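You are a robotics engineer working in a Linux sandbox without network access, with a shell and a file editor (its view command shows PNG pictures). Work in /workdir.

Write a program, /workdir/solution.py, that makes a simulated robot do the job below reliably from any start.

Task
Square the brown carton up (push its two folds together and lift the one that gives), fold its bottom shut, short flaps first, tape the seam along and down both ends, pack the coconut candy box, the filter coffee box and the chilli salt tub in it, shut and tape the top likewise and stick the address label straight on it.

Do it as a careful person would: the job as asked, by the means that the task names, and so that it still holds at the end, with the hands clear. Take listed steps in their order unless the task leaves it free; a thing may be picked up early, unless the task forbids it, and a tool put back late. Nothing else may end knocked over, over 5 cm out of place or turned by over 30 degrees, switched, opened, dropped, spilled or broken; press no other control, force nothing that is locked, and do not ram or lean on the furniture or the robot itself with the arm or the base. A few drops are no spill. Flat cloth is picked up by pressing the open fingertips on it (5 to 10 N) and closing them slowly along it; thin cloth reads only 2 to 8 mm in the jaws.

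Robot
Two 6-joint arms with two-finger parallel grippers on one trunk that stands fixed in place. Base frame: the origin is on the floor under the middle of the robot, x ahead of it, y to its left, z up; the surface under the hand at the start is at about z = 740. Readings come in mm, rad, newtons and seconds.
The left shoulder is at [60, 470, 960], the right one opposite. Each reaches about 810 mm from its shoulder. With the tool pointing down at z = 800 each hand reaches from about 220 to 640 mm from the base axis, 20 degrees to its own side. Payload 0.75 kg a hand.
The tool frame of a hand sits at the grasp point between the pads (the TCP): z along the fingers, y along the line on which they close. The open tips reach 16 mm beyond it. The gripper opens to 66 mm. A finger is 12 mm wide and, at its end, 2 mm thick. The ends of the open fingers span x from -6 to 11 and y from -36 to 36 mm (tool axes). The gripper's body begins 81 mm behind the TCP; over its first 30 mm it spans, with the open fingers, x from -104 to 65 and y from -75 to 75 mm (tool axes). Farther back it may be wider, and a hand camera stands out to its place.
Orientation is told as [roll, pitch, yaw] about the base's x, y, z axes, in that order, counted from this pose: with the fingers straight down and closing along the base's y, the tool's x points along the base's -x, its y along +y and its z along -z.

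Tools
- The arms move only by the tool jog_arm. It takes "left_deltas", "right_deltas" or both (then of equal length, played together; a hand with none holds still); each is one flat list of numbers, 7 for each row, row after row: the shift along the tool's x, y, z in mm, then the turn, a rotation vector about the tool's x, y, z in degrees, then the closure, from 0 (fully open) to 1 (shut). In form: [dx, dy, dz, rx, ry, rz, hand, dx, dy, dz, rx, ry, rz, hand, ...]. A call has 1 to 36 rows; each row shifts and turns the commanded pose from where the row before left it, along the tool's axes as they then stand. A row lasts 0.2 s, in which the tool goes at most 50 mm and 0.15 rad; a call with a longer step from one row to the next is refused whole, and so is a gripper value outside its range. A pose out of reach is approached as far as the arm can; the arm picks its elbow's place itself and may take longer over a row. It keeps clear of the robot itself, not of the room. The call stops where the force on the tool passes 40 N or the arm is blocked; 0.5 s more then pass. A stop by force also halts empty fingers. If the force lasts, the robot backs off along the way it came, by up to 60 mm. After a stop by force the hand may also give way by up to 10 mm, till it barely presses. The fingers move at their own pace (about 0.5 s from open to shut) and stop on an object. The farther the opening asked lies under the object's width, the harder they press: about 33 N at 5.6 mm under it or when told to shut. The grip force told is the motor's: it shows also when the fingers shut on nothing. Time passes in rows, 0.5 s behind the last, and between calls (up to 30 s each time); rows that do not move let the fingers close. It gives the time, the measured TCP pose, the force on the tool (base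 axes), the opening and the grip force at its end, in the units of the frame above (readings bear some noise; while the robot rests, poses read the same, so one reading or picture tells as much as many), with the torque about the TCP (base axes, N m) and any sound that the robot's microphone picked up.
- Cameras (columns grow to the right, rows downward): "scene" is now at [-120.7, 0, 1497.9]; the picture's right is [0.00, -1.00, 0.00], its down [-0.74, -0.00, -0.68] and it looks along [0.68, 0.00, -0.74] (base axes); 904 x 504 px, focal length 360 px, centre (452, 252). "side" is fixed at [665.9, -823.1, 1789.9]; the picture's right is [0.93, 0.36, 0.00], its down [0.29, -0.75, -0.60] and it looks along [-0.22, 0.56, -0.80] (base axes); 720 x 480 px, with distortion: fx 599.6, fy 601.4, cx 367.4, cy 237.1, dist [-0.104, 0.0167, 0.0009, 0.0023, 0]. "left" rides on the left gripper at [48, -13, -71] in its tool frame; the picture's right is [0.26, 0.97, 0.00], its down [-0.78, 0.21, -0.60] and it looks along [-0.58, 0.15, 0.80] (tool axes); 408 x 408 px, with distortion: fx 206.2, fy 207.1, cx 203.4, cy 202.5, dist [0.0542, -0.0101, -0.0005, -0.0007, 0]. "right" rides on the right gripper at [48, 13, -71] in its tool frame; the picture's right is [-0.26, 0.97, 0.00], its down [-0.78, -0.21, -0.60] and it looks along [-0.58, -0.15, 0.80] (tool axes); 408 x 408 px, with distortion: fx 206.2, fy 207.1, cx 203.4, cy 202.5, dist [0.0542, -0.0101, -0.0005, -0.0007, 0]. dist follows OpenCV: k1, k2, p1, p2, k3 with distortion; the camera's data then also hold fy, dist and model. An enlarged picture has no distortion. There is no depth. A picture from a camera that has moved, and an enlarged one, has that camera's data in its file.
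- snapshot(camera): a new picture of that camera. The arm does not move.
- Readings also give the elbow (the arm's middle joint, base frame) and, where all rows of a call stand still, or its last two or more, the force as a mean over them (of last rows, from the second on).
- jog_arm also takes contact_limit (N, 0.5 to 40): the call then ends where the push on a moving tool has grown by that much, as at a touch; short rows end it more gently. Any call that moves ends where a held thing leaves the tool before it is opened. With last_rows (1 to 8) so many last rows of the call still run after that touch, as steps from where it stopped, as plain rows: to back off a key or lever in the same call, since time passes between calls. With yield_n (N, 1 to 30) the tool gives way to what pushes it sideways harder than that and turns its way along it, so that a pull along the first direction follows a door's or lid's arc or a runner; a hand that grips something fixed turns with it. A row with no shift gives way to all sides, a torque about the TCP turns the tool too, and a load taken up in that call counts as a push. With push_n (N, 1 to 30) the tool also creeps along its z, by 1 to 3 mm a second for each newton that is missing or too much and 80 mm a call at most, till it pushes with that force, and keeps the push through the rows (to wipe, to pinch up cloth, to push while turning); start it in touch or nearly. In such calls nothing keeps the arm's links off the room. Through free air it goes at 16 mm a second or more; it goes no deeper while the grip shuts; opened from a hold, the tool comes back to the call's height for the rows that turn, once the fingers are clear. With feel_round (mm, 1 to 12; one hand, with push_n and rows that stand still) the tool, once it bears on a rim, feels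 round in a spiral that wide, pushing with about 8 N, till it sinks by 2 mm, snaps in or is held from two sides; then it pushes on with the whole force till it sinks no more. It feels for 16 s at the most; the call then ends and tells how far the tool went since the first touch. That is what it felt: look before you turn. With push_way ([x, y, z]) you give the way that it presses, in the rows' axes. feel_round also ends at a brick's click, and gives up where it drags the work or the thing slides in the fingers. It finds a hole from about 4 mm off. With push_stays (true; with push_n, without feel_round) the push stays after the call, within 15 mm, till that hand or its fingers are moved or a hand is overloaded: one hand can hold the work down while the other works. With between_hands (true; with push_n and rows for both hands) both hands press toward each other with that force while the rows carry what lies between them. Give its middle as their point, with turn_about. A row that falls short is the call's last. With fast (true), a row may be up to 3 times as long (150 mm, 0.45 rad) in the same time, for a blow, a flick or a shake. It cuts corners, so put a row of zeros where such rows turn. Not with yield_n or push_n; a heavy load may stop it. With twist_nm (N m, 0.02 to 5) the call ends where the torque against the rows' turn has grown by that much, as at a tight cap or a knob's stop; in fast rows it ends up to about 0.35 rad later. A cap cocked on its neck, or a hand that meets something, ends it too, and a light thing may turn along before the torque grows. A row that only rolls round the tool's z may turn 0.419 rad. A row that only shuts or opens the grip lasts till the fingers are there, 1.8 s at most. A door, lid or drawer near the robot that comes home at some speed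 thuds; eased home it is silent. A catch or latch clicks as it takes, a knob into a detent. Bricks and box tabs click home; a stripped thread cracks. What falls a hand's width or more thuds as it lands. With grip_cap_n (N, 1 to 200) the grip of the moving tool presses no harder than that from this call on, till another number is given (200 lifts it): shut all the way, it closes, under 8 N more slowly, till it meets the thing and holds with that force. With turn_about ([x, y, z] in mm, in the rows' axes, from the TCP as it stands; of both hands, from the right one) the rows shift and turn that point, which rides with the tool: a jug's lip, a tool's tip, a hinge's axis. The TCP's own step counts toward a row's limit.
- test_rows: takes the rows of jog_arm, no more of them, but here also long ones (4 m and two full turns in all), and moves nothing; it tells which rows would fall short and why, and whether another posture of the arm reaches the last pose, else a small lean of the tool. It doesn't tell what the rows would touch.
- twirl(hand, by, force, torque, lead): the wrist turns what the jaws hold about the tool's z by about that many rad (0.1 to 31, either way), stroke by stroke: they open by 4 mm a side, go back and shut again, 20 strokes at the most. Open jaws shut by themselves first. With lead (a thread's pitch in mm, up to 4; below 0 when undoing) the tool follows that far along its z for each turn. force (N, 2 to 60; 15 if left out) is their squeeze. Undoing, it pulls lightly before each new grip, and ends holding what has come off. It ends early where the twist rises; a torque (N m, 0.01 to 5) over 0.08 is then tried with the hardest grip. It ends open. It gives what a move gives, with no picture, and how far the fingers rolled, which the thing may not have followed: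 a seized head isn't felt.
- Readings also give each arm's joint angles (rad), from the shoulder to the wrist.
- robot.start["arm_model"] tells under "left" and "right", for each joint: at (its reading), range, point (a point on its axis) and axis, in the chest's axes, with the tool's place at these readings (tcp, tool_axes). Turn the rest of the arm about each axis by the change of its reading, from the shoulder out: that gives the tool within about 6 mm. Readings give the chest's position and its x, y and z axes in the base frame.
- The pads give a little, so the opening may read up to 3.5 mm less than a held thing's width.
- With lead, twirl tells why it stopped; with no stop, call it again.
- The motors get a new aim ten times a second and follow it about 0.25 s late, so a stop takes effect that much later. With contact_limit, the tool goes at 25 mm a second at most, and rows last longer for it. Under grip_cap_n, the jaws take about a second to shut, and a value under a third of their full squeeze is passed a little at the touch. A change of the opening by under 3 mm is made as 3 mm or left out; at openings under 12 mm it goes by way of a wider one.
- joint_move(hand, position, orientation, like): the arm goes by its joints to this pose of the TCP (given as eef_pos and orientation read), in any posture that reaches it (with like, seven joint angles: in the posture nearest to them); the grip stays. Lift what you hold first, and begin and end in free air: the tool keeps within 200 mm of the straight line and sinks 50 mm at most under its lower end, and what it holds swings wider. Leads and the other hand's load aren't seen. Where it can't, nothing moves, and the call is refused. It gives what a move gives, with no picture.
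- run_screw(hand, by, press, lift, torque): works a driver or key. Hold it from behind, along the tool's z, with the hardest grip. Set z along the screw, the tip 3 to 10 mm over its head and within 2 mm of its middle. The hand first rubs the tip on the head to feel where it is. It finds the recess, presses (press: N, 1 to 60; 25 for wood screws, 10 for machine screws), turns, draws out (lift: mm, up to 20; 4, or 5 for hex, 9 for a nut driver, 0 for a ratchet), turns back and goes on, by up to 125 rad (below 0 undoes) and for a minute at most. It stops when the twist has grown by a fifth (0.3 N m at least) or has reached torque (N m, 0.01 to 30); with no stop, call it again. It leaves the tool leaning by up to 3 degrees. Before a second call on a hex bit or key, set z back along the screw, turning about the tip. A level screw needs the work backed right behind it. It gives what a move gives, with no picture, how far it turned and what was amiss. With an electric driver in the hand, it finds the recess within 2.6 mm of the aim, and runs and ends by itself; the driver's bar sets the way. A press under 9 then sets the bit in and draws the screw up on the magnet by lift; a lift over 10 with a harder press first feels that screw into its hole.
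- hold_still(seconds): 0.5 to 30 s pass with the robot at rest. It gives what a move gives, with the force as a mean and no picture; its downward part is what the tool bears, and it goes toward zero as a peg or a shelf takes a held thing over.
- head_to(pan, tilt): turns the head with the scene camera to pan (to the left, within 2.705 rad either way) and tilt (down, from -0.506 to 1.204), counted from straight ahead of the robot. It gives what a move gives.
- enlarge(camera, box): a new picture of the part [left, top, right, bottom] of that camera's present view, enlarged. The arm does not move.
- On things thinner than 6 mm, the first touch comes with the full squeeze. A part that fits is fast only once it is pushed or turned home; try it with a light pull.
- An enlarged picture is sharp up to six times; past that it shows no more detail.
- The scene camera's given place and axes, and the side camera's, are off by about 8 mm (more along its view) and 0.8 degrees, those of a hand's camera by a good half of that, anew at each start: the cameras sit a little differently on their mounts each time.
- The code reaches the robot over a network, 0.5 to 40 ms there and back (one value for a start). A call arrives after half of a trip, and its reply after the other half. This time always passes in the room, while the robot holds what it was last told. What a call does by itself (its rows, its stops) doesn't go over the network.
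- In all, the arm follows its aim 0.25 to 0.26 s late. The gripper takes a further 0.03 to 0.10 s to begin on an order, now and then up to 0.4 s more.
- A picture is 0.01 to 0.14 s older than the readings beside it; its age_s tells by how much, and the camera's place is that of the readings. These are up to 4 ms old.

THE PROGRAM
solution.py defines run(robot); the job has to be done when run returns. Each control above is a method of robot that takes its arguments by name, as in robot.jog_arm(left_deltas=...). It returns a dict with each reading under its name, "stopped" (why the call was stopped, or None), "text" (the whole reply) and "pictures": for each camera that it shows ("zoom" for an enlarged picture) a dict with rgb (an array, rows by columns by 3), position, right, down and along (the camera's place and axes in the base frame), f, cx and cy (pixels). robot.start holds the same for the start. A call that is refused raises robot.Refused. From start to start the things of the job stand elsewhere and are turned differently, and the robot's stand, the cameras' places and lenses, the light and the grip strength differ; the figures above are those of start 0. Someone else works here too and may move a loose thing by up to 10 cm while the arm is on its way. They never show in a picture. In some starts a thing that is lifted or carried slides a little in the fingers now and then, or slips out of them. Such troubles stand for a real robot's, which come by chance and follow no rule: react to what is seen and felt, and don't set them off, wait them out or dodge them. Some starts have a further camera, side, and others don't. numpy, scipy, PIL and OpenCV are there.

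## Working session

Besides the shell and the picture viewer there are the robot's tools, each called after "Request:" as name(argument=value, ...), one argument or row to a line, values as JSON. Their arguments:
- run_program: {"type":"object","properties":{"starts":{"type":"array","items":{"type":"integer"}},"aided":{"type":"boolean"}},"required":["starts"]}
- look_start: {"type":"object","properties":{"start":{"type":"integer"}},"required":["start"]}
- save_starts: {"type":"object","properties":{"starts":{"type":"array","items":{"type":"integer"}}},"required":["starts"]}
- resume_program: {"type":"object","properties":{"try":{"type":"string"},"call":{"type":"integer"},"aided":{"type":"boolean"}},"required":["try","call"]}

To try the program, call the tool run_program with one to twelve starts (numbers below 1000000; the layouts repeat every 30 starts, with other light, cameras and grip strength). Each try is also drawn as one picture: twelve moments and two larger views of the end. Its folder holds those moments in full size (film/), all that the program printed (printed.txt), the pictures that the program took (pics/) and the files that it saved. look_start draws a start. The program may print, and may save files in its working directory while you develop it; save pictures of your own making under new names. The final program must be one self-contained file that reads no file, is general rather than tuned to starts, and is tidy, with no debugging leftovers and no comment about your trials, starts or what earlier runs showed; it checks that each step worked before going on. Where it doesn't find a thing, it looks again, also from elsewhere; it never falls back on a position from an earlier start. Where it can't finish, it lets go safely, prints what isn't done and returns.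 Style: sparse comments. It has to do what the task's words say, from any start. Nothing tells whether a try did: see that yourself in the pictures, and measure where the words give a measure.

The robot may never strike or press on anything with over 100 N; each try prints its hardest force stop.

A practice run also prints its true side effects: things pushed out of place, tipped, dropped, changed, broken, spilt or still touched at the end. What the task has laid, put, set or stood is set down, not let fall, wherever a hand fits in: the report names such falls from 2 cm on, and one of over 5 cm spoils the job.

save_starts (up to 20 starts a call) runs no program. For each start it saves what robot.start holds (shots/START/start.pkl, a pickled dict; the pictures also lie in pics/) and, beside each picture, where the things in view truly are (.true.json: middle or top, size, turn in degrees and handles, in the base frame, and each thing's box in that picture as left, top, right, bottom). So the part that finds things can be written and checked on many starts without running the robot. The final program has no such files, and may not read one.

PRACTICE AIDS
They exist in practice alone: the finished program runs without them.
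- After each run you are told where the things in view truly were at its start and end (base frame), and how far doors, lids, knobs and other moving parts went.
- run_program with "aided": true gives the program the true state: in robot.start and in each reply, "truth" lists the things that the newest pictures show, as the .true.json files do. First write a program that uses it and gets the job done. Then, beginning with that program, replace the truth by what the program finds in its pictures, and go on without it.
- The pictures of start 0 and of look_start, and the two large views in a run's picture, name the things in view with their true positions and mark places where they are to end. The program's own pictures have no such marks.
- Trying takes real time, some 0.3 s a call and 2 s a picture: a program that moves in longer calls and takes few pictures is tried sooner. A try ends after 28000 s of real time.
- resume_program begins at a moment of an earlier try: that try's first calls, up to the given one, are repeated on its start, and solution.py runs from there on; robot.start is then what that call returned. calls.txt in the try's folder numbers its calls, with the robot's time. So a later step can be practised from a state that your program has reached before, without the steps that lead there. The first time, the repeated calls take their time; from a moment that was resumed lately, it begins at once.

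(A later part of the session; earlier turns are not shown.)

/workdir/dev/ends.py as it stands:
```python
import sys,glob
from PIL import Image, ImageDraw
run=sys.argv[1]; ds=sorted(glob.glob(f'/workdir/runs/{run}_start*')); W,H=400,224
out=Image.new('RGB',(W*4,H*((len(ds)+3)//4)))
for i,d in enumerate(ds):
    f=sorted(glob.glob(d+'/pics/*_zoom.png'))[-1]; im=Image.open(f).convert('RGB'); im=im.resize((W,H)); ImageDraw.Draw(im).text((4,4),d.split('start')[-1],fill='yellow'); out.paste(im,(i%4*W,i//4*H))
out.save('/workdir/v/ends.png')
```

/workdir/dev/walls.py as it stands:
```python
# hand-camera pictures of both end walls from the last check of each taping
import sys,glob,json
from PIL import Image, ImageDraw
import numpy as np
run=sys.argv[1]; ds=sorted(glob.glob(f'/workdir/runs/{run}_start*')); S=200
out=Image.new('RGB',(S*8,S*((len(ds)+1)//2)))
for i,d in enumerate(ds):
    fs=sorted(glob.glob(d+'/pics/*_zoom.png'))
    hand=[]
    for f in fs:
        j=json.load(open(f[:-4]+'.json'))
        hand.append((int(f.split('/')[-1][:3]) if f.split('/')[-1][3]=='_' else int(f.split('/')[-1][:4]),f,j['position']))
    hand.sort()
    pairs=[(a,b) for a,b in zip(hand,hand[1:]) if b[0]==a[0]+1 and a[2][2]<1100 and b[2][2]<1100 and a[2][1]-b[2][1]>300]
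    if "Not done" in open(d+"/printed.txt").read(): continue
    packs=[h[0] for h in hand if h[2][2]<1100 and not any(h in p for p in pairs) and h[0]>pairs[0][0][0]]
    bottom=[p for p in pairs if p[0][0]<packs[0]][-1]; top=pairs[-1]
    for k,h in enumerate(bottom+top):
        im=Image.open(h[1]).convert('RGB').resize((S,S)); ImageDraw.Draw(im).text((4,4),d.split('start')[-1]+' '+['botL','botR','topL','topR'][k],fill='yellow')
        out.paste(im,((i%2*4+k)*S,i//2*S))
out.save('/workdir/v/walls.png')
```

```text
truly, at the start (base frame, mm): brown carton middle [408.0, -171.0, 742.0], turned -75.0 degrees; coconut candy box middle [336.0, 39.0, 757.0], turned 159.0 degrees; brown carton inside top [365.0, -182.0, 823.0], turned -75.0 degrees; filter coffee box middle [336.0, 148.0, 760.0], turned -160.0 degrees; chilli salt tub middle [367.0, 297.0, 763.0], turned 79.0 degrees; address label middle [566.0, 101.0, 815.0], turned -111.0 degrees; brown carton left bottom flap middle [316.0, -164.0, 748.0], turned to 0.0 degrees (shut 90.0, open 0.0); brown carton left wall middle [400.0, -142.0, 748.0], turned to 2.0 degrees (shut 90.0, open 0.0); brown carton front bottom flap middle [320.0, -194.0, 742.0], turned to 0.0 degrees (shut 90.0, open 0.0); brown carton back bottom flap middle [361.0, -349.0, 751.0], turned to 0.0 degrees (shut 90.0, open 0.0); brown carton back wall middle [449.0, -325.0, 751.0], turned to 178.0 degrees (shut 90.0, open 0.0); brown carton left top flap middle [485.0, -119.0, 748.0], turned to 0.0 degrees (shut 90.0, open 0.0); brown carton front top flap middle [496.0, -148.0, 742.0], turned to 0.0 degrees (shut 90.0, open 0.0); brown carton right bottom flap middle [372.0, -377.0, 745.0], turned to -0.0 degrees (shut 90.0, open 0.0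); brown carton right wall middle [457.0, -355.0, 745.0], turned to 2.0 degrees (shut 90.0, open 0.0); brown carton back top flap middle [537.0, -302.0, 751.0], turned to 0.0 degrees (shut 90.0, open 0.0)
truly, at the end (base frame, mm): brown carton middle [443.0, -219.0, 792.0], turned -92.0 degrees; coconut candy box middle [380.0, -155.0, 764.0], turned 177.0 degrees; brown carton inside top [362.0, -216.0, 748.0], turned -92.0 degrees; filter coffee box middle [396.0, -222.0, 765.0], turned 177.0 degrees; chilli salt tub middle [311.0, -216.0, 768.0], turned -74.0 degrees; address label middle [323.0, -211.0, 845.0], turned 178.0 degrees; brown carton right top flap middle [360.0, -285.0, 838.0], turned to 91.0 degrees (shut 90.0, open 0.0); brown carton front top flap middle [403.0, -217.0, 843.0], turned to 90.3 degrees (shut 90.0, open 0.0); brown carton back top flap middle [321.0, -210.0, 843.0], turned to 90.3 degrees (shut 90.0, open 0.0); brown carton right wall middle [357.0, -326.0, 792.0], turned to 91.2 degrees (shut 90.0, open 0.0)
truly, parts that move: brown carton left bottom flap turns from 90 (shut) to 0 (open) degrees: 0 at the start, 0 to 106.4 on the way, 89.7 at the end; brown carton left wall turns from 90 (shut) to 0 (open) degrees: 2 at the start, 2 to 135 on the way, 91.2 at the end; brown carton front bottom flap turns from 90 (shut) to 0 (open) degrees: 0 at the start, 0 to 90.3 on the way, 90 at the end; brown carton back bottom flap turns from 90 (shut) to 0 (open) degrees: 0 at the start, 0 to 90.8 on the way, 90 at the end; brown carton back wall turns from 90 (shut) to 0 (open) degrees: 178 at the start, 45 to 178 on the way, 88.8 at the end; brown carton left top flap turns from 90 (shut) to 0 (open) degrees: 0 at the start, -0.5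 to 106.5 on the way, 90 at the end; brown carton front top flap turns from 90 (shut) to 0 (open) degrees: 0 at the start, -0.6 to 90.4 on the way, 90.3 at the end; brown carton right bottom flap turns from 90 (shut) to 0 (open) degrees: -0 at the start, -0 to 159.4 on the way, 89.7 at the end
Trouble packing the goods: the coconut candy box has slipped out of the fingers.
The carton is packed, taped and labelled.

start 213: the program ran to its end; ended at 791 s after 555 calls; force stops 0; side effects: none; picture: runs/112_start213/film.png
truly, at the start (base frame, mm): brown carton middle [445.0, -114.0, 742.0], turned -63.0 degrees; coconut candy box middle [481.0, 100.0, 757.0], turned 166.0 degrees; brown carton inside top [405.0, -134.0, 823.0], turned -63.0 degrees; filter coffee box middle [428.0, 319.0, 760.0], turned -73.0 degrees; chilli salt tub middle [354.0, 140.0, 763.0], turned -51.0 degrees; address label middle [552.0, 235.0, 815.0], turned -103.0 degrees; brown carton left bottom flap middle [354.0, -126.0, 748.0], turned to 0.0 degrees (shut 90.0, open 0.0); brown carton front bottom flap middle [364.0, -155.0, 742.0], turned to 0.0 degrees (shut 90.0, open 0.0); brown carton left wall middle [432.0, -87.0, 748.0], turned to 2.0 degrees (shut 90.0, open 0.0); brown carton back bottom flap middle [436.0, -298.0, 751.0], turned to 0.0 degrees (shut 90.0, open 0.0); brown carton back wall middle [517.0, -257.0, 751.0], turned to 178.0 degrees (shut 90.0, open 0.0); brown carton left top flap middle [510.0, -48.0, 748.0], turned to 0.0 degrees (shut 90.0, open 0.0); brown carton front top flap middle [527.0, -73.0, 742.0], turned to 0.0 degrees (shut 90.0, open 0.0); brown carton back top flap middle [599.0, -215.0, 751.0], turned to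 0.0 degrees (shut 90.0, open 0.0); label feeder middle [577.0, 229.0, 777.0], turned -103.0 degrees; red tape gun middle [529.0, -446.0, 769.0], turned 3.0 degrees
truly, at the end (base frame, mm): brown carton middle [246.0, -222.0, 871.0], turned -115.0 degrees; coconut candy box middle [481.0, 100.0, 757.0], turned 166.0 degrees; brown carton inside top [320.0, -256.0, 916.0], turned -115.0 degrees; filter coffee box middle [428.0, 319.0, 760.0], turned -73.0 degrees; chilli salt tub middle [354.0, 140.0, 763.0], turned -51.0 degrees; address label middle [552.0, 235.0, 815.0], turned -103.0 degrees; brown carton back bottom flap middle [390.0, -296.0, 963.0], turned to 2.8 degrees (shut 90.0, open 0.0); brown carton right bottom flap middle [290.0, -324.0, 919.0], turned to 88.9 degrees (shut 90.0, open 0.0); brown carton right wall middle [271.0, -361.0, 871.0], turned to 87.6 degrees (shut 90.0, open 0.0); brown carton front bottom flap middle [245.0, -221.0, 963.0], turned to -1.4 degrees (shut 90.0, open 0.0); brown carton back wall middle [391.0, -297.0, 871.0], turned to 92.4 degrees (shut 90.0, open 0.0); brown carton left bottom flap middle [347.0, -194.0, 922.0], turned to 84.7 degrees (shut 90.0, open 0.0); brown carton right top flap middle [271.0, -360.0, 784.0], turned to 1.4 degrees (shut 90.0, open 0.0); brown carton back top flap middle [395.0, -298.0, 780.0], turned to -6.0 degrees (shut 90.0, open 0.0); brown carton left wall middle [366.0, -158.0, 871.0], turned to 87.6 degrees (shut 90.0, open 0.0); red tape gun middle [529.0, -457.0, 769.0], turned 4.0 degrees
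truly, parts that move: brown carton left bottom flap turns from 90 (shut) to 0 (open) degrees: 0 at the start, 0 to 141.8 on the way, 84.7 at the end; brown carton front bottom flap turns from 90 (shut) to 0 (open) degrees: 0 at the start, -1.9 to 1.3 on the way, -1.4 at the end; brown carton left wall turns from 90 (shut) to 0 (open) degrees: 2 at the start, 2 to 135 on the way, 87.6 at the end; brown carton back bottom flap turns from 90 (shut) to 0 (open) degrees: 0 at the start, 0 to 30.8 on the way, 2.8 at the end; brown carton back wall turns from 90 (shut) to 0 (open) degrees: 178 at the start, 45 to 178 on the way, 92.4 at the end; brown carton left top flap turns from 90 (shut) to 0 (open) degrees: 0 at the start, -0.8 to 0.7 on the way, -0.4 at the end; brown carton front top flap turns from 90 (shut) to 0 (open) degrees: 0 at the start, -1.2 to 9.1 on the way, 1.3 at the end; brown carton back top flap turns from 90 (shut) to 0 (open) degrees: 0 at the start, -20.9 to 1.4 on the way, -6 at the end
Trouble taping the bottom: the standing carton is not seen.
Trouble taping the bottom: the carton has been moved.
Trouble taping the bottom: the carton has been moved.
Trouble taping the bottom: the carton has been moved.
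Trouble taping the bottom: the tape gun has slipped out of the fingers.
Trouble taping the bottom: the carton has been moved.
Trouble taping the bottom: the standing carton is not seen.
While letting go: the tape gun is not seen
Trouble taping the bottom: the tape gun has slipped out of the fingers.
Not done: taping the bottom, turning the carton upright, packing the goods, folding the top shut, taping the top, sticking the label on.

start 214: the program ran to its end; ended at 886 s after 576 calls; force stops 0; side effects: none; picture: runs/112_start214/film.png
truly, at the start (base frame, mm): brown carton middle [392.0, -100.0, 742.0], turned -73.0 degrees; coconut candy box middle [481.0, 194.0, 757.0], turned 91.0 degrees; brown carton inside top [349.0, -113.0, 823.0], turned -73.0 degrees; filter coffee box middle [352.0, 166.0, 760.0], turned -31.0 degrees; chilli salt tub middle [423.0, 313.0, 763.0], turned -132.0 degrees; address label middle [592.0, 202.0, 815.0], turned -71.0 degrees; label feeder middle [617.0, 211.0, 777.0], turned -71.0 degrees; brown carton left bottom flap middle [299.0, -97.0, 748.0], turned to 0.0 degrees (shut 90.0, open 0.0); brown carton front bottom flap middle [305.0, -127.0, 742.0], turned to 0.0 degrees (shut 90.0, open 0.0); brown carton left wall middle [383.0, -71.0, 748.0], turned to 2.0 degrees (shut 90.0, open 0.0); brown carton left top flap middle [467.0, -46.0, 748.0], turned to 0.0 degrees (shut 90.0, open 0.0); brown carton front top flap middle [479.0, -73.0, 742.0], turned to 0.0 degrees (shut 90.0, open 0.0); brown carton back bottom flap middle [351.0, -280.0, 751.0], turned to 0.0 degrees (shut 90.0, open 0.0); brown carton back wall middle [439.0, -253.0, 751.0], turned to 178.0 degrees (shut 90.0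, open 0.0); brown carton right bottom flap middle [364.0, -307.0, 745.0], turned to -0.0 degrees (shut 90.0, open 0.0); brown carton right wall middle [448.0, -282.0, 745.0], turned to 2.0 degrees (shut 90.0, open 0.0)
truly, at the end (base frame, mm): brown carton middle [451.0, -213.0, 792.0], turned -90.0 degrees; coconut candy box middle [387.0, -152.0, 764.0], turned 0.0 degrees; brown carton inside top [369.0, -212.0, 748.0], turned -90.0 degrees; filter coffee box middle [404.0, -217.0, 765.0], turned 0.0 degrees; chilli salt tub middle [318.0, -214.0, 766.0], turned 46.0 degrees; address label middle [332.0, -209.0, 845.0], turned -180.0 degrees; brown carton right top flap middle [369.0, -282.0, 838.0], turned to 91.7 degrees (shut 90.0, open 0.0); brown carton front top flap middle [410.0, -212.0, 843.0], turned to 90.3 degrees (shut 90.0, open 0.0); brown carton back top flap middle [328.0, -209.0, 843.0], turned to 90.3 degrees (shut 90.0, open 0.0); brown carton right wall middle [368.0, -322.0, 792.0], turned to 91.1 degrees (shut 90.0, open 0.0); brown carton left top flap middle [368.0, -139.0, 839.0], turned to 90.0 degrees (shut 90.0, open 0.0)
truly, parts that move: brown carton left bottom flap turns from 90 (shut) to 0 (open) degrees: 0 at the start, 0 to 106.8 on the way, 89.7 at the end; brown carton front bottom flap turns from 90 (shut) to 0 (open) degrees: 0 at the start, -0.4 to 90.3 on the way, 90 at the end; brown carton left wall turns from 90 (shut) to 0 (open) degrees: 2 at the start, 2 to 135 on the way, 91.1 at the end; brown carton left top flap turns from 90 (shut) to 0 (open) degrees: 0 at the start, -0.6 to 106.1 on the way, 90 at the end; brown carton front top flap turns from 90 (shut) to 0 (open) degrees: 0 at the start, -0.6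 to 90.4 on the way, 90.3 at the end; brown carton back bottom flap turns from 90 (shut) to 0 (open) degrees: 0 at the start, -0.2 to 90.6 on the way, 90 at the end; brown carton back wall turns from 90 (shut) to 0 (open) degrees: 178 at the start, 45 to 178 on the way, 88.9 at the end; brown carton right bottom flap turns from 90 (shut) to 0 (open) degrees: -0 at the start, -0 to 154.6 on the way, 89.7 at the end
Trouble packing the goods: the filter coffee box has been moved.
The carton is packed, taped and labelled.

start 215: the program ran to its end; ended at 879 s after 569 calls; force stops 0; side effects: none; picture: runs/112_start215/film.png
truly, at the start (base frame, mm): brown carton middle [465.0, -88.0, 742.0], turned -93.0 degrees; coconut candy box middle [389.0, 104.0, 757.0], turned 87.0 degrees; brown carton inside top [421.0, -85.0, 823.0], turned -93.0 degrees; filter coffee box middle [293.0, 67.0, 760.0], turned 53.0 degrees; chilli salt tub middle [404.0, 270.0, 763.0], turned -19.0 degrees; address label middle [520.0, 193.0, 815.0], turned -67.0 degrees; label feeder middle [544.0, 204.0, 777.0], turned -67.0 degrees; brown carton left bottom flap middle [380.0, -53.0, 748.0], turned to 0.0 degrees (shut 90.0, open 0.0); brown carton front bottom flap middle [374.0, -82.0, 742.0], turned to 0.0 degrees (shut 90.0, open 0.0); brown carton back bottom flap middle [365.0, -242.0, 751.0], turned to 0.0 degrees (shut 90.0, open 0.0); brown carton left wall middle [467.0, -57.0, 748.0], turned to 2.0 degrees (shut 90.0, open 0.0); brown carton back wall middle [457.0, -247.0, 751.0], turned to 178.0 degrees (shut 90.0, open 0.0); brown carton left top flap middle [554.0, -62.0, 748.0], turned to 0.0 degrees (shut 90.0, open 0.0); brown carton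 front top flap middle [557.0, -93.0, 742.0], turned to 0.0 degrees (shut 90.0, open 0.0); brown carton back top flap middle [548.0, -252.0, 751.0], turned to 0.0 degrees (shut 90.0, open 0.0); leaflet middle [703.0, -113.0, 873.0], turned -92.0 degrees
truly, at the end (base frame, mm): brown carton middle [441.0, -222.0, 792.0], turned -93.0 degrees; coconut candy box middle [381.0, -160.0, 764.0], turned -1.0 degrees; brown carton inside top [359.0, -217.0, 748.0], turned -93.0 degrees; filter coffee box middle [393.0, -223.0, 763.0], turned -3.0 degrees; chilli salt tub middle [311.0, -219.0, 767.0], turned 107.0 degrees; address label middle [322.0, -214.0, 845.0], turned 177.0 degrees; brown carton right top flap middle [355.0, -289.0, 839.0], turned to 90.0 degrees (shut 90.0, open 0.0); brown carton front top flap middle [400.0, -220.0, 843.0], turned to 90.3 degrees (shut 90.0, open 0.0); brown carton back top flap middle [318.0, -216.0, 843.0], turned to 90.3 degrees (shut 90.0, open 0.0); brown carton right wall middle [353.0, -329.0, 792.0], turned to 89.6 degrees (shut 90.0, open 0.0); brown carton left top flap middle [363.0, -147.0, 839.0], turned to 90.0 degrees (shut 90.0, open 0.0)
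truly, parts that move: brown carton left bottom flap turns from 90 (shut) to 0 (open) degrees: 0 at the start, 0 to 106.1 on the way, 89.7 at the end; brown carton front bottom flap turns from 90 (shut) to 0 (open) degrees: 0 at the start, 0 to 90.3 on the way, 90 at the end; brown carton back bottom flap turns from 90 (shut) to 0 (open) degrees: 0 at the start, 0 to 90.5 on the way, 90 at the end; brown carton left wall turns from 90 (shut) to 0 (open) degrees: 2 at the start, 2 to 135 on the way, 89.6 at the end; brown carton back wall turns from 90 (shut) to 0 (open) degrees: 178 at the start, 45 to 178 on the way, 90.4 at the end; brown carton left top flap turns from 90 (shut) to 0 (open) degrees: 0 at the start, -0.7 to 105.7 on the way, 90 at the end; brown carton front top flap turns from 90 (shut) to 0 (open) degrees: 0 at the start, -1.3 to 90.4 on the way, 90.3 at the end; brown carton back top flap turns from 90 (shut) to 0 (open) degrees: 0 at the start, -0.3 to 90.3 on the way, 90.3 at the end
Trouble packing the goods: the chilli salt tub has been moved.
The carton is packed, taped and labelled.

start 216: the program ran to its end; ended at 860 s after 563 calls; force stops 0; side effects: none; picture: runs/112_start216/film.png
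truly, at the start (base frame, mm): brown carton middle [414.0, -124.0, 742.0], turned -86.0 degrees; coconut candy box middle [400.0, 140.0, 757.0], turned -155.0 degrees; brown carton inside top [369.0, -127.0, 823.0], turned -86.0 degrees; filter coffee box middle [381.0, 258.0, 760.0], turned -21.0 degrees; chilli salt tub middle [461.0, 395.0, 763.0], turned -92.0 degrees; address label middle [582.0, 250.0, 815.0], turned -78.0 degrees; brown carton left bottom flap middle [324.0, -100.0, 748.0], turned to 0.0 degrees (shut 90.0, open 0.0); brown carton front bottom flap middle [323.0, -131.0, 742.0], turned to 0.0 degrees (shut 90.0, open 0.0); brown carton left wall middle [412.0, -94.0, 748.0], turned to 2.0 degrees (shut 90.0, open 0.0); brown carton left top flap middle [499.0, -87.0, 748.0], turned to 0.0 degrees (shut 90.0, open 0.0); brown carton back bottom flap middle [335.0, -290.0, 751.0], turned to 0.0 degrees (shut 90.0, open 0.0); brown carton front top flap middle [505.0, -117.0, 742.0], turned to 0.0 degrees (shut 90.0, open 0.0); brown carton back wall middle [426.0, -283.0, 751.0], turned to 178.0 degrees (shut 90.0, open 0.0); brown carton right bottom flap middle [341.0, -320.0, 745.0], turned to -0.0 degrees (shut 90.0, open 0.0); brown carton right wall middle [429.0, -313.0, 745.0], turned to 2.0 degrees (shut 90.0, open 0.0); label feeder middle [607.0, 256.0, 777.0], turned -78.0 degrees
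truly, at the end (base frame, mm): brown carton middle [445.0, -209.0, 792.0], turned -90.0 degrees; coconut candy box middle [381.0, -151.0, 764.0], turned -179.0 degrees; brown carton inside top [363.0, -209.0, 748.0], turned -90.0 degrees; filter coffee box middle [397.0, -215.0, 765.0], turned 0.0 degrees; chilli salt tub middle [315.0, -211.0, 767.0], turned 116.0 degrees; address label middle [327.0, -209.0, 845.0], turned -179.0 degrees; brown carton right top flap middle [365.0, -279.0, 838.0], turned to 91.7 degrees (shut 90.0, open 0.0); brown carton front top flap middle [404.0, -209.0, 843.0], turned to 90.3 degrees (shut 90.0, open 0.0); brown carton back top flap middle [322.0, -206.0, 843.0], turned to 90.3 degrees (shut 90.0, open 0.0); brown carton right wall middle [364.0, -319.0, 792.0], turned to 91.2 degrees (shut 90.0, open 0.0); brown carton left top flap middle [362.0, -136.0, 839.0], turned to 90.0 degrees (shut 90.0, open 0.0)
truly, parts that move: brown carton left bottom flap turns from 90 (shut) to 0 (open) degrees: 0 at the start, 0 to 107.5 on the way, 89.7 at the end; brown carton front bottom flap turns from 90 (shut) to 0 (open) degrees: 0 at the start, 0 to 90.3 on the way, 90 at the end; brown carton left wall turns from 90 (shut) to 0 (open) degrees: 2 at the start, 2 to 135 on the way, 91.2 at the end; brown carton left top flap turns from 90 (shut) to 0 (open) degrees: 0 at the start, -0.3 to 106.1 on the way, 90 at the end; brown carton back bottom flap turns from 90 (shut) to 0 (open) degrees: 0 at the start, 0 to 90.7 on the way, 90 at the end; brown carton front top flap turns from 90 (shut) to 0 (open) degrees: 0 at the start, -1.2 to 90.4 on the way, 90.3 at the end; brown carton back wall turns from 90 (shut) to 0 (open) degrees: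 178 at the start, 45 to 178 on the way, 88.8 at the end; brown carton right bottom flap turns from 90 (shut) to 0 (open) degrees: -0 at the start, -0 to 157.1 on the way, 89.7 at the end
The carton is packed, taped and labelled.

start 217: the program ran to its end; ended at 849 s after 548 calls; force stops 0; side effects: none; picture: runs/112_start217/film.png
truly, at the start (base frame, mm): brown carton middle [347.0, -118.0, 742.0], turned -95.0 degrees; coconut candy box middle [360.0, 52.0, 757.0], turned -9.0 degrees; brown carton inside top [303.0, -114.0, 823.0], turned -95.0 degrees; filter coffee box middle [318.0, 148.0, 760.0], turned -3.0 degrees; chilli salt tub middle [326.0, 280.0, 763.0], turned 38.0 degrees; address label middle [495.0, 152.0, 815.0], turned -95.0 degrees; brown carton left wall middle [350.0, -88.0, 748.0], turned to 2.0 degrees (shut 90.0, open 0.0); brown carton back wall middle [333.0, -277.0, 751.0], turned to 178.0 degrees (shut 90.0, open 0.0); brown carton front top flap middle [438.0, -126.0, 742.0], turned to 0.0 degrees (shut 90.0, open 0.0); brown carton left top flap middle [437.0, -95.0, 748.0], turned to 0.0 degrees (shut 90.0, open 0.0); label feeder middle [521.0, 150.0, 777.0], turned -95.0 degrees; brown carton back top flap middle [424.0, -285.0, 751.0], turned to 0.0 degrees (shut 90.0, open 0.0); brown carton left bottom flap middle [263.0, -80.0, 748.0], turned to 0.0 degrees (shut 90.0, open 0.0); brown carton front bottom flap middle [256.0, -110.0, 742.0], turned to 0.0 degrees (shut 90.0, open 0.0); brown carton back bottom flap middle [242.0, -269.0, 751.0], turned to 0.0 degrees (shut 90.0, open 0.0); leaflet middle [680.0, -169.0, 873.0], turned -88.0 degrees
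truly, at the end (base frame, mm): brown carton middle [445.0, -207.0, 792.0], turned -90.0 degrees; coconut candy box middle [379.0, -144.0, 764.0], turned -2.0 degrees; filter coffee box middle [397.0, -208.0, 765.0], turned 1.0 degrees; chilli salt tub middle [317.0, -206.0, 767.0], turned -114.0 degrees; address label middle [325.0, -202.0, 845.0], turned -180.0 degrees; brown carton right top flap middle [364.0, -275.0, 838.0], turned to 91.4 degrees (shut 90.0, open 0.0); brown carton front top flap middle [404.0, -206.0, 843.0], turned to 90.3 degrees (shut 90.0, open 0.0); brown carton back top flap middle [322.0, -202.0, 843.0], turned to 90.3 degrees (shut 90.0, open 0.0); brown carton right wall middle [363.0, -316.0, 792.0], turned to 91.2 degrees (shut 90.0, open 0.0); brown carton left top flap middle [363.0, -133.0, 839.0], turned to 90.0 degrees (shut 90.0, open 0.0)
truly, parts that move: brown carton left wall turns from 90 (shut) to 0 (open) degrees: 2 at the start, 2 to 135 on the way, 91.2 at the end; brown carton back wall turns from 90 (shut) to 0 (open) degrees: 178 at the start, 45 to 178 on the way, 88.8 at the end; brown carton front top flap turns from 90 (shut) to 0 (open) degrees: 0 at the start, -0.8 to 90.4 on the way, 90.3 at the end; brown carton left top flap turns from 90 (shut) to 0 (open) degrees: 0 at the start, -0.7 to 106.3 on the way, 90 at the end; brown carton back top flap turns from 90 (shut) to 0 (open) degrees: 0 at the start, 0 to 90.3 on the way, 90.3 at the end; brown carton left bottom flap turns from 90 (shut) to 0 (open) degrees: 0 at the start, 0 to 106.3 on the way, 89.7 at the end; brown carton front bottom flap turns from 90 (shut) to 0 (open) degrees: 0 at the start, 0 to 90.3 on the way, 90 at the end; brown carton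 back bottom flap turns from 90 (shut) to 0 (open) degrees: 0 at the start, 0 to 90.4 on the way, 90 at the end
The carton is packed, taped and labelled.
```

```bash
cd /workdir && cmp solution.py keep/sol_112.py && echo same && python3 dev/ends.py 112 && python3 dev/walls.py 112; ls runs | tail -15; ls runs/112_start213 runs/112_start213/film
```

```text
same
111_start3
111_start4
111_start5
112_start206
112_start207
112_start208
112_start209
112_start210
112_start211
112_start212
112_start213
112_start214
112_start215
112_start216
112_start217
runs/112_start213:
calls.txt
film
film.png
pics
printed.txt
solution.py

runs/112_start213/film:
00_0s.png
01_44s.png
02_89s.png
03_188s.png
04_269s.png
05_377s.png
06_441s.png
07_545s.png
08_675s.png
09_747s.png
10_763s.png
11_791s.png
```

```bash
cd /workdir && cat src/f_close.py && cat src/z_run.py
```

```text
# ---------------------------------------------------------------- folding the flaps

LID = LONG_HINGE + BOARD
SHORT_DOWN, CREASED, LONG_DOWN = (0, 55, 0, 55), (0, 55, 0, 90), (70, 90, 70, 90)


def on_flap(box, out, angle, radius, aside=ZERO):
    """A point on the outside of the upper flap whose wall faces `out`."""
    hinge = out * vec(HALF_WIDTH, HALF_LENGTH, 0) + Z * (LONG_HINGE if out[0] else SHORT_HINGE)
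    return box.at(*hinge + (Z * cos(angle) - out * sin(angle)) * radius + (out * cos(angle) + Z * sin(angle)) * BOARD + aside)


def fold_short_flaps(job):
    rig, box = job.rig, job.box

    def pair(angle, radius, force=0):
        dip = 20 + max(0, angle - 20) / 4
        return tuple(Way(on_flap(box, Y * s, angle, radius), box.R @ aimed(-90 * s, dip), 60,
                         box.R @ vec(0, s * cos(angle), sin(angle)) * -force) for s in (1, -1))

    fold = [pair(0, 62), pair(20, 62, 3), pair(40, 62, 3), pair(60, 50, 3), pair(80, 50, 3), pair(100, 50, 3)]
    rig.enter([pair(-45, 95), pair(-15, 65)] + fold)
    unmoved(job, STRAIGHT)
    rig.both(pair(-15, 65))
    rig.both(*fold, step=12)
    rig.wait(3)
    print('shorts', lags(job), truth_box(job))  # DEV
    short = max(arm.now.P[2] - arm.goal.P[2] for arm in rig.arms)
    rig.both(pair(70, 50), pair(30, 62), pair(-20, 80), step=20)
    if short > 12:
        raise Failed('the short flaps did not go down')


def crease(job):
    """Pinch the right short flap against its wall, so that it stays level by itself."""
    right, box = job.right, job.box

    def way(lean, depth, inside, gap=OPEN):
        R = box.R @ frame(vec(0, sin(lean), -cos(lean)), -X)
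        return Way(box.at(0, inside - HALF_LENGTH - 1, SHORT_HINGE - depth), R, gap)

    down = [way(5, -95, 25), way(5, -45, 25), way(5, 0, 22), way(15, 20, 20), way(20, 32, 16, 60)]
    right.enter(down)
    unmoved(job, SHORT_DOWN)
    right.go(*down[1:], step=14)
    right.go(way(20, 32, 12, 40), way(20, 32, 12, 18), hold=3)
    job.rig.wait(5)
    print('crease', lags(job), truth_box(job))  # DEV
    pinched = right.gap
    right.go(way(20, 32, 16), hold=2)
    right.go(*down[-2::-1], step=20)
    if pinched > 28:
        raise Failed('the short flap did not crease')


def holding_flaps(box, height=0):
    return Way(box.at(0, 78, LID + height), box.R @ aimed(-90, 30), OPEN)


def fold_long_flaps(job):
    """The left hand, astride the near flap, keeps the left short flap level until the far flap lies on it."""
    rig, left, right, box = job.rig, job.left, job.right, job.box

    def astride(y, z, gap=56):
        return Way(box.at(-68, y, SHORT_HINGE + z), box.R @ aimed(-90, 25), gap)

    def far(angle, radius, force=0):
        return Way(on_flap(box, X, angle, radius, Y * 20), box.R @ aimed(110, 46), 0,
                   box.R @ vec(cos(angle), 0, sin(angle)) * -force)

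    def near(angle, radius, force=0):
        return Way(on_flap(box, -X, angle, radius, Y * 78 + X * OPEN / 2), box.R @ aimed(-90, 30), OPEN,
                   box.R @ vec(-cos(angle), 0, sin(angle)) * -force)

    fold = [(0, 66, 0), (15, 66, 5), (40, 62, 5), (65, 54, 5), (90, 47, 8)]
    right.enter([far(-20, 110), far(-20, 72)] + [far(*f) for f in fold])
    unmoved(job, CREASED)
    pin = astride(76, 0, 40)
    left.go(astride(150, 70), astride(80, 62))
    left.go(astride(76, 0), pin, pin.pushing(-Z * 12), step=12, hold=1)
    print('pin', lags(job), truth_box(job))  # DEV
    right.go(far(-20, 72))
    rig.both(*[(pin.pushing(box.R @ X * force * cos(angle) - Z * 12), far(angle, radius, force))
               for angle, radius, force in fold], step=12, hold=1)
    print('far', lags(job), truth_box(job))  # DEV
    if right.now.P[2] - right.goal.P[2] > 12:
        right.go(far(40, 66), far(-5, 75), far(-20, 110), step=15)
        left.go(pin, astride(76, 30, 44), astride(78, 66, 44), astride(150, 70), step=15)
        raise Failed('the far long flap did not go down')
    left.go(pin, astride(76, 30, 44), astride(78, 66, 44), step=15)
    job.folded = True
    rig.both(*[(near(angle, radius, force), far(*fold[-1]).pushing(box.R @ X * -force * cos(angle) - Z * 10))
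               for angle, radius, force in fold], step=12, hold=1)
    print('near', lags(job), truth_box(job))  # DEV
    left.go(holding_flaps(box).pushing(-Z * 14))
    right.go(far(*fold[-1][:2]), far(60, 70), far(60, 70).moved(vec(0, -140, 50)))
    print('held', lags(job), truth_box(job))  # DEV


def hold_flaps(job):
    """Press both long flaps down from above, unless the left hand is on them already."""
    left = job.left
    if left.parked:
        box = centred(job, LONG_DOWN)
        left.enter([holding_flaps(box, 80).moved(Y * 100), holding_flaps(box, 70), holding_flaps(box)])
        left.go(holding_flaps(box, 70))
        left.go(holding_flaps(box), holding_flaps(box).pushing(-Z * 14), step=10, hold=1)
    if left.now.P[2] - left.goal.P[2] > 10:
        raise Failed('the long flaps do not lie flat')


def shut(job):
    if not job.folded:
        centred(job, STRAIGHT)
        fold_short_flaps(job)
        see_box(job, SHORT_DOWN)
        crease(job)
        see_box(job, CREASED)
        fold_long_flaps(job)
    hold_flaps(job)


# ---------------------------------------------------------------- the job

STEPS = [('finding the things', survey, 2), ('squaring the carton up', square_up, 5), ('standing it bottom up', stand, 3),
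         ('folding the bottom shut', shut, 4), ('taping the bottom', tape, 8), ('turning the carton upright', turn_over, 3),
         ('packing the goods', pack, 8), ('folding the top shut', shut, 4), ('taping the top', tape, 8),
         ('sticking the label on', stick_label, 4)]


def let_go(job):
    """Put the tape gun down if it is in the hand, and park both arms."""
    for _ in range(3):
        try:
            job.right.check_hold()
            if job.gun and job.right.held:
                clear_gun(job)
                put_gun_back(job)
            job.gun = None
            return job.rig.withdraw()
        except TROUBLES as failure:
            print('While letting go:', failure)
    with suppress(*TROUBLES):
        job.rig.park()


def attempt(job, name, step, tries):
    tries = min(tries, TRIES)  # DEV
    for job.tries in range(tries):
        try:
            step(job)
            return True
        except TROUBLES as failure:
            print(f'Trouble {name}: {failure}.')
            trouble(job, failure)  # DEV
            let_go(job)
    return False


def run(robot):
    job = Job(Rig(robot))
    begin(job)  # DEV
    for done, step in enumerate(STEPS):
        if done < job.done: continue  # DEV
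        if done >= LAST: return  # DEV
        if not attempt(job, *step):
            print('Not done:', ', '.join(name for name, _, _ in STEPS[done:]) + '.')
            return
        job.done = done + 1; mark(job, step[1].__name__)  # DEV
    print('The carton is packed, taped and labelled.')
```

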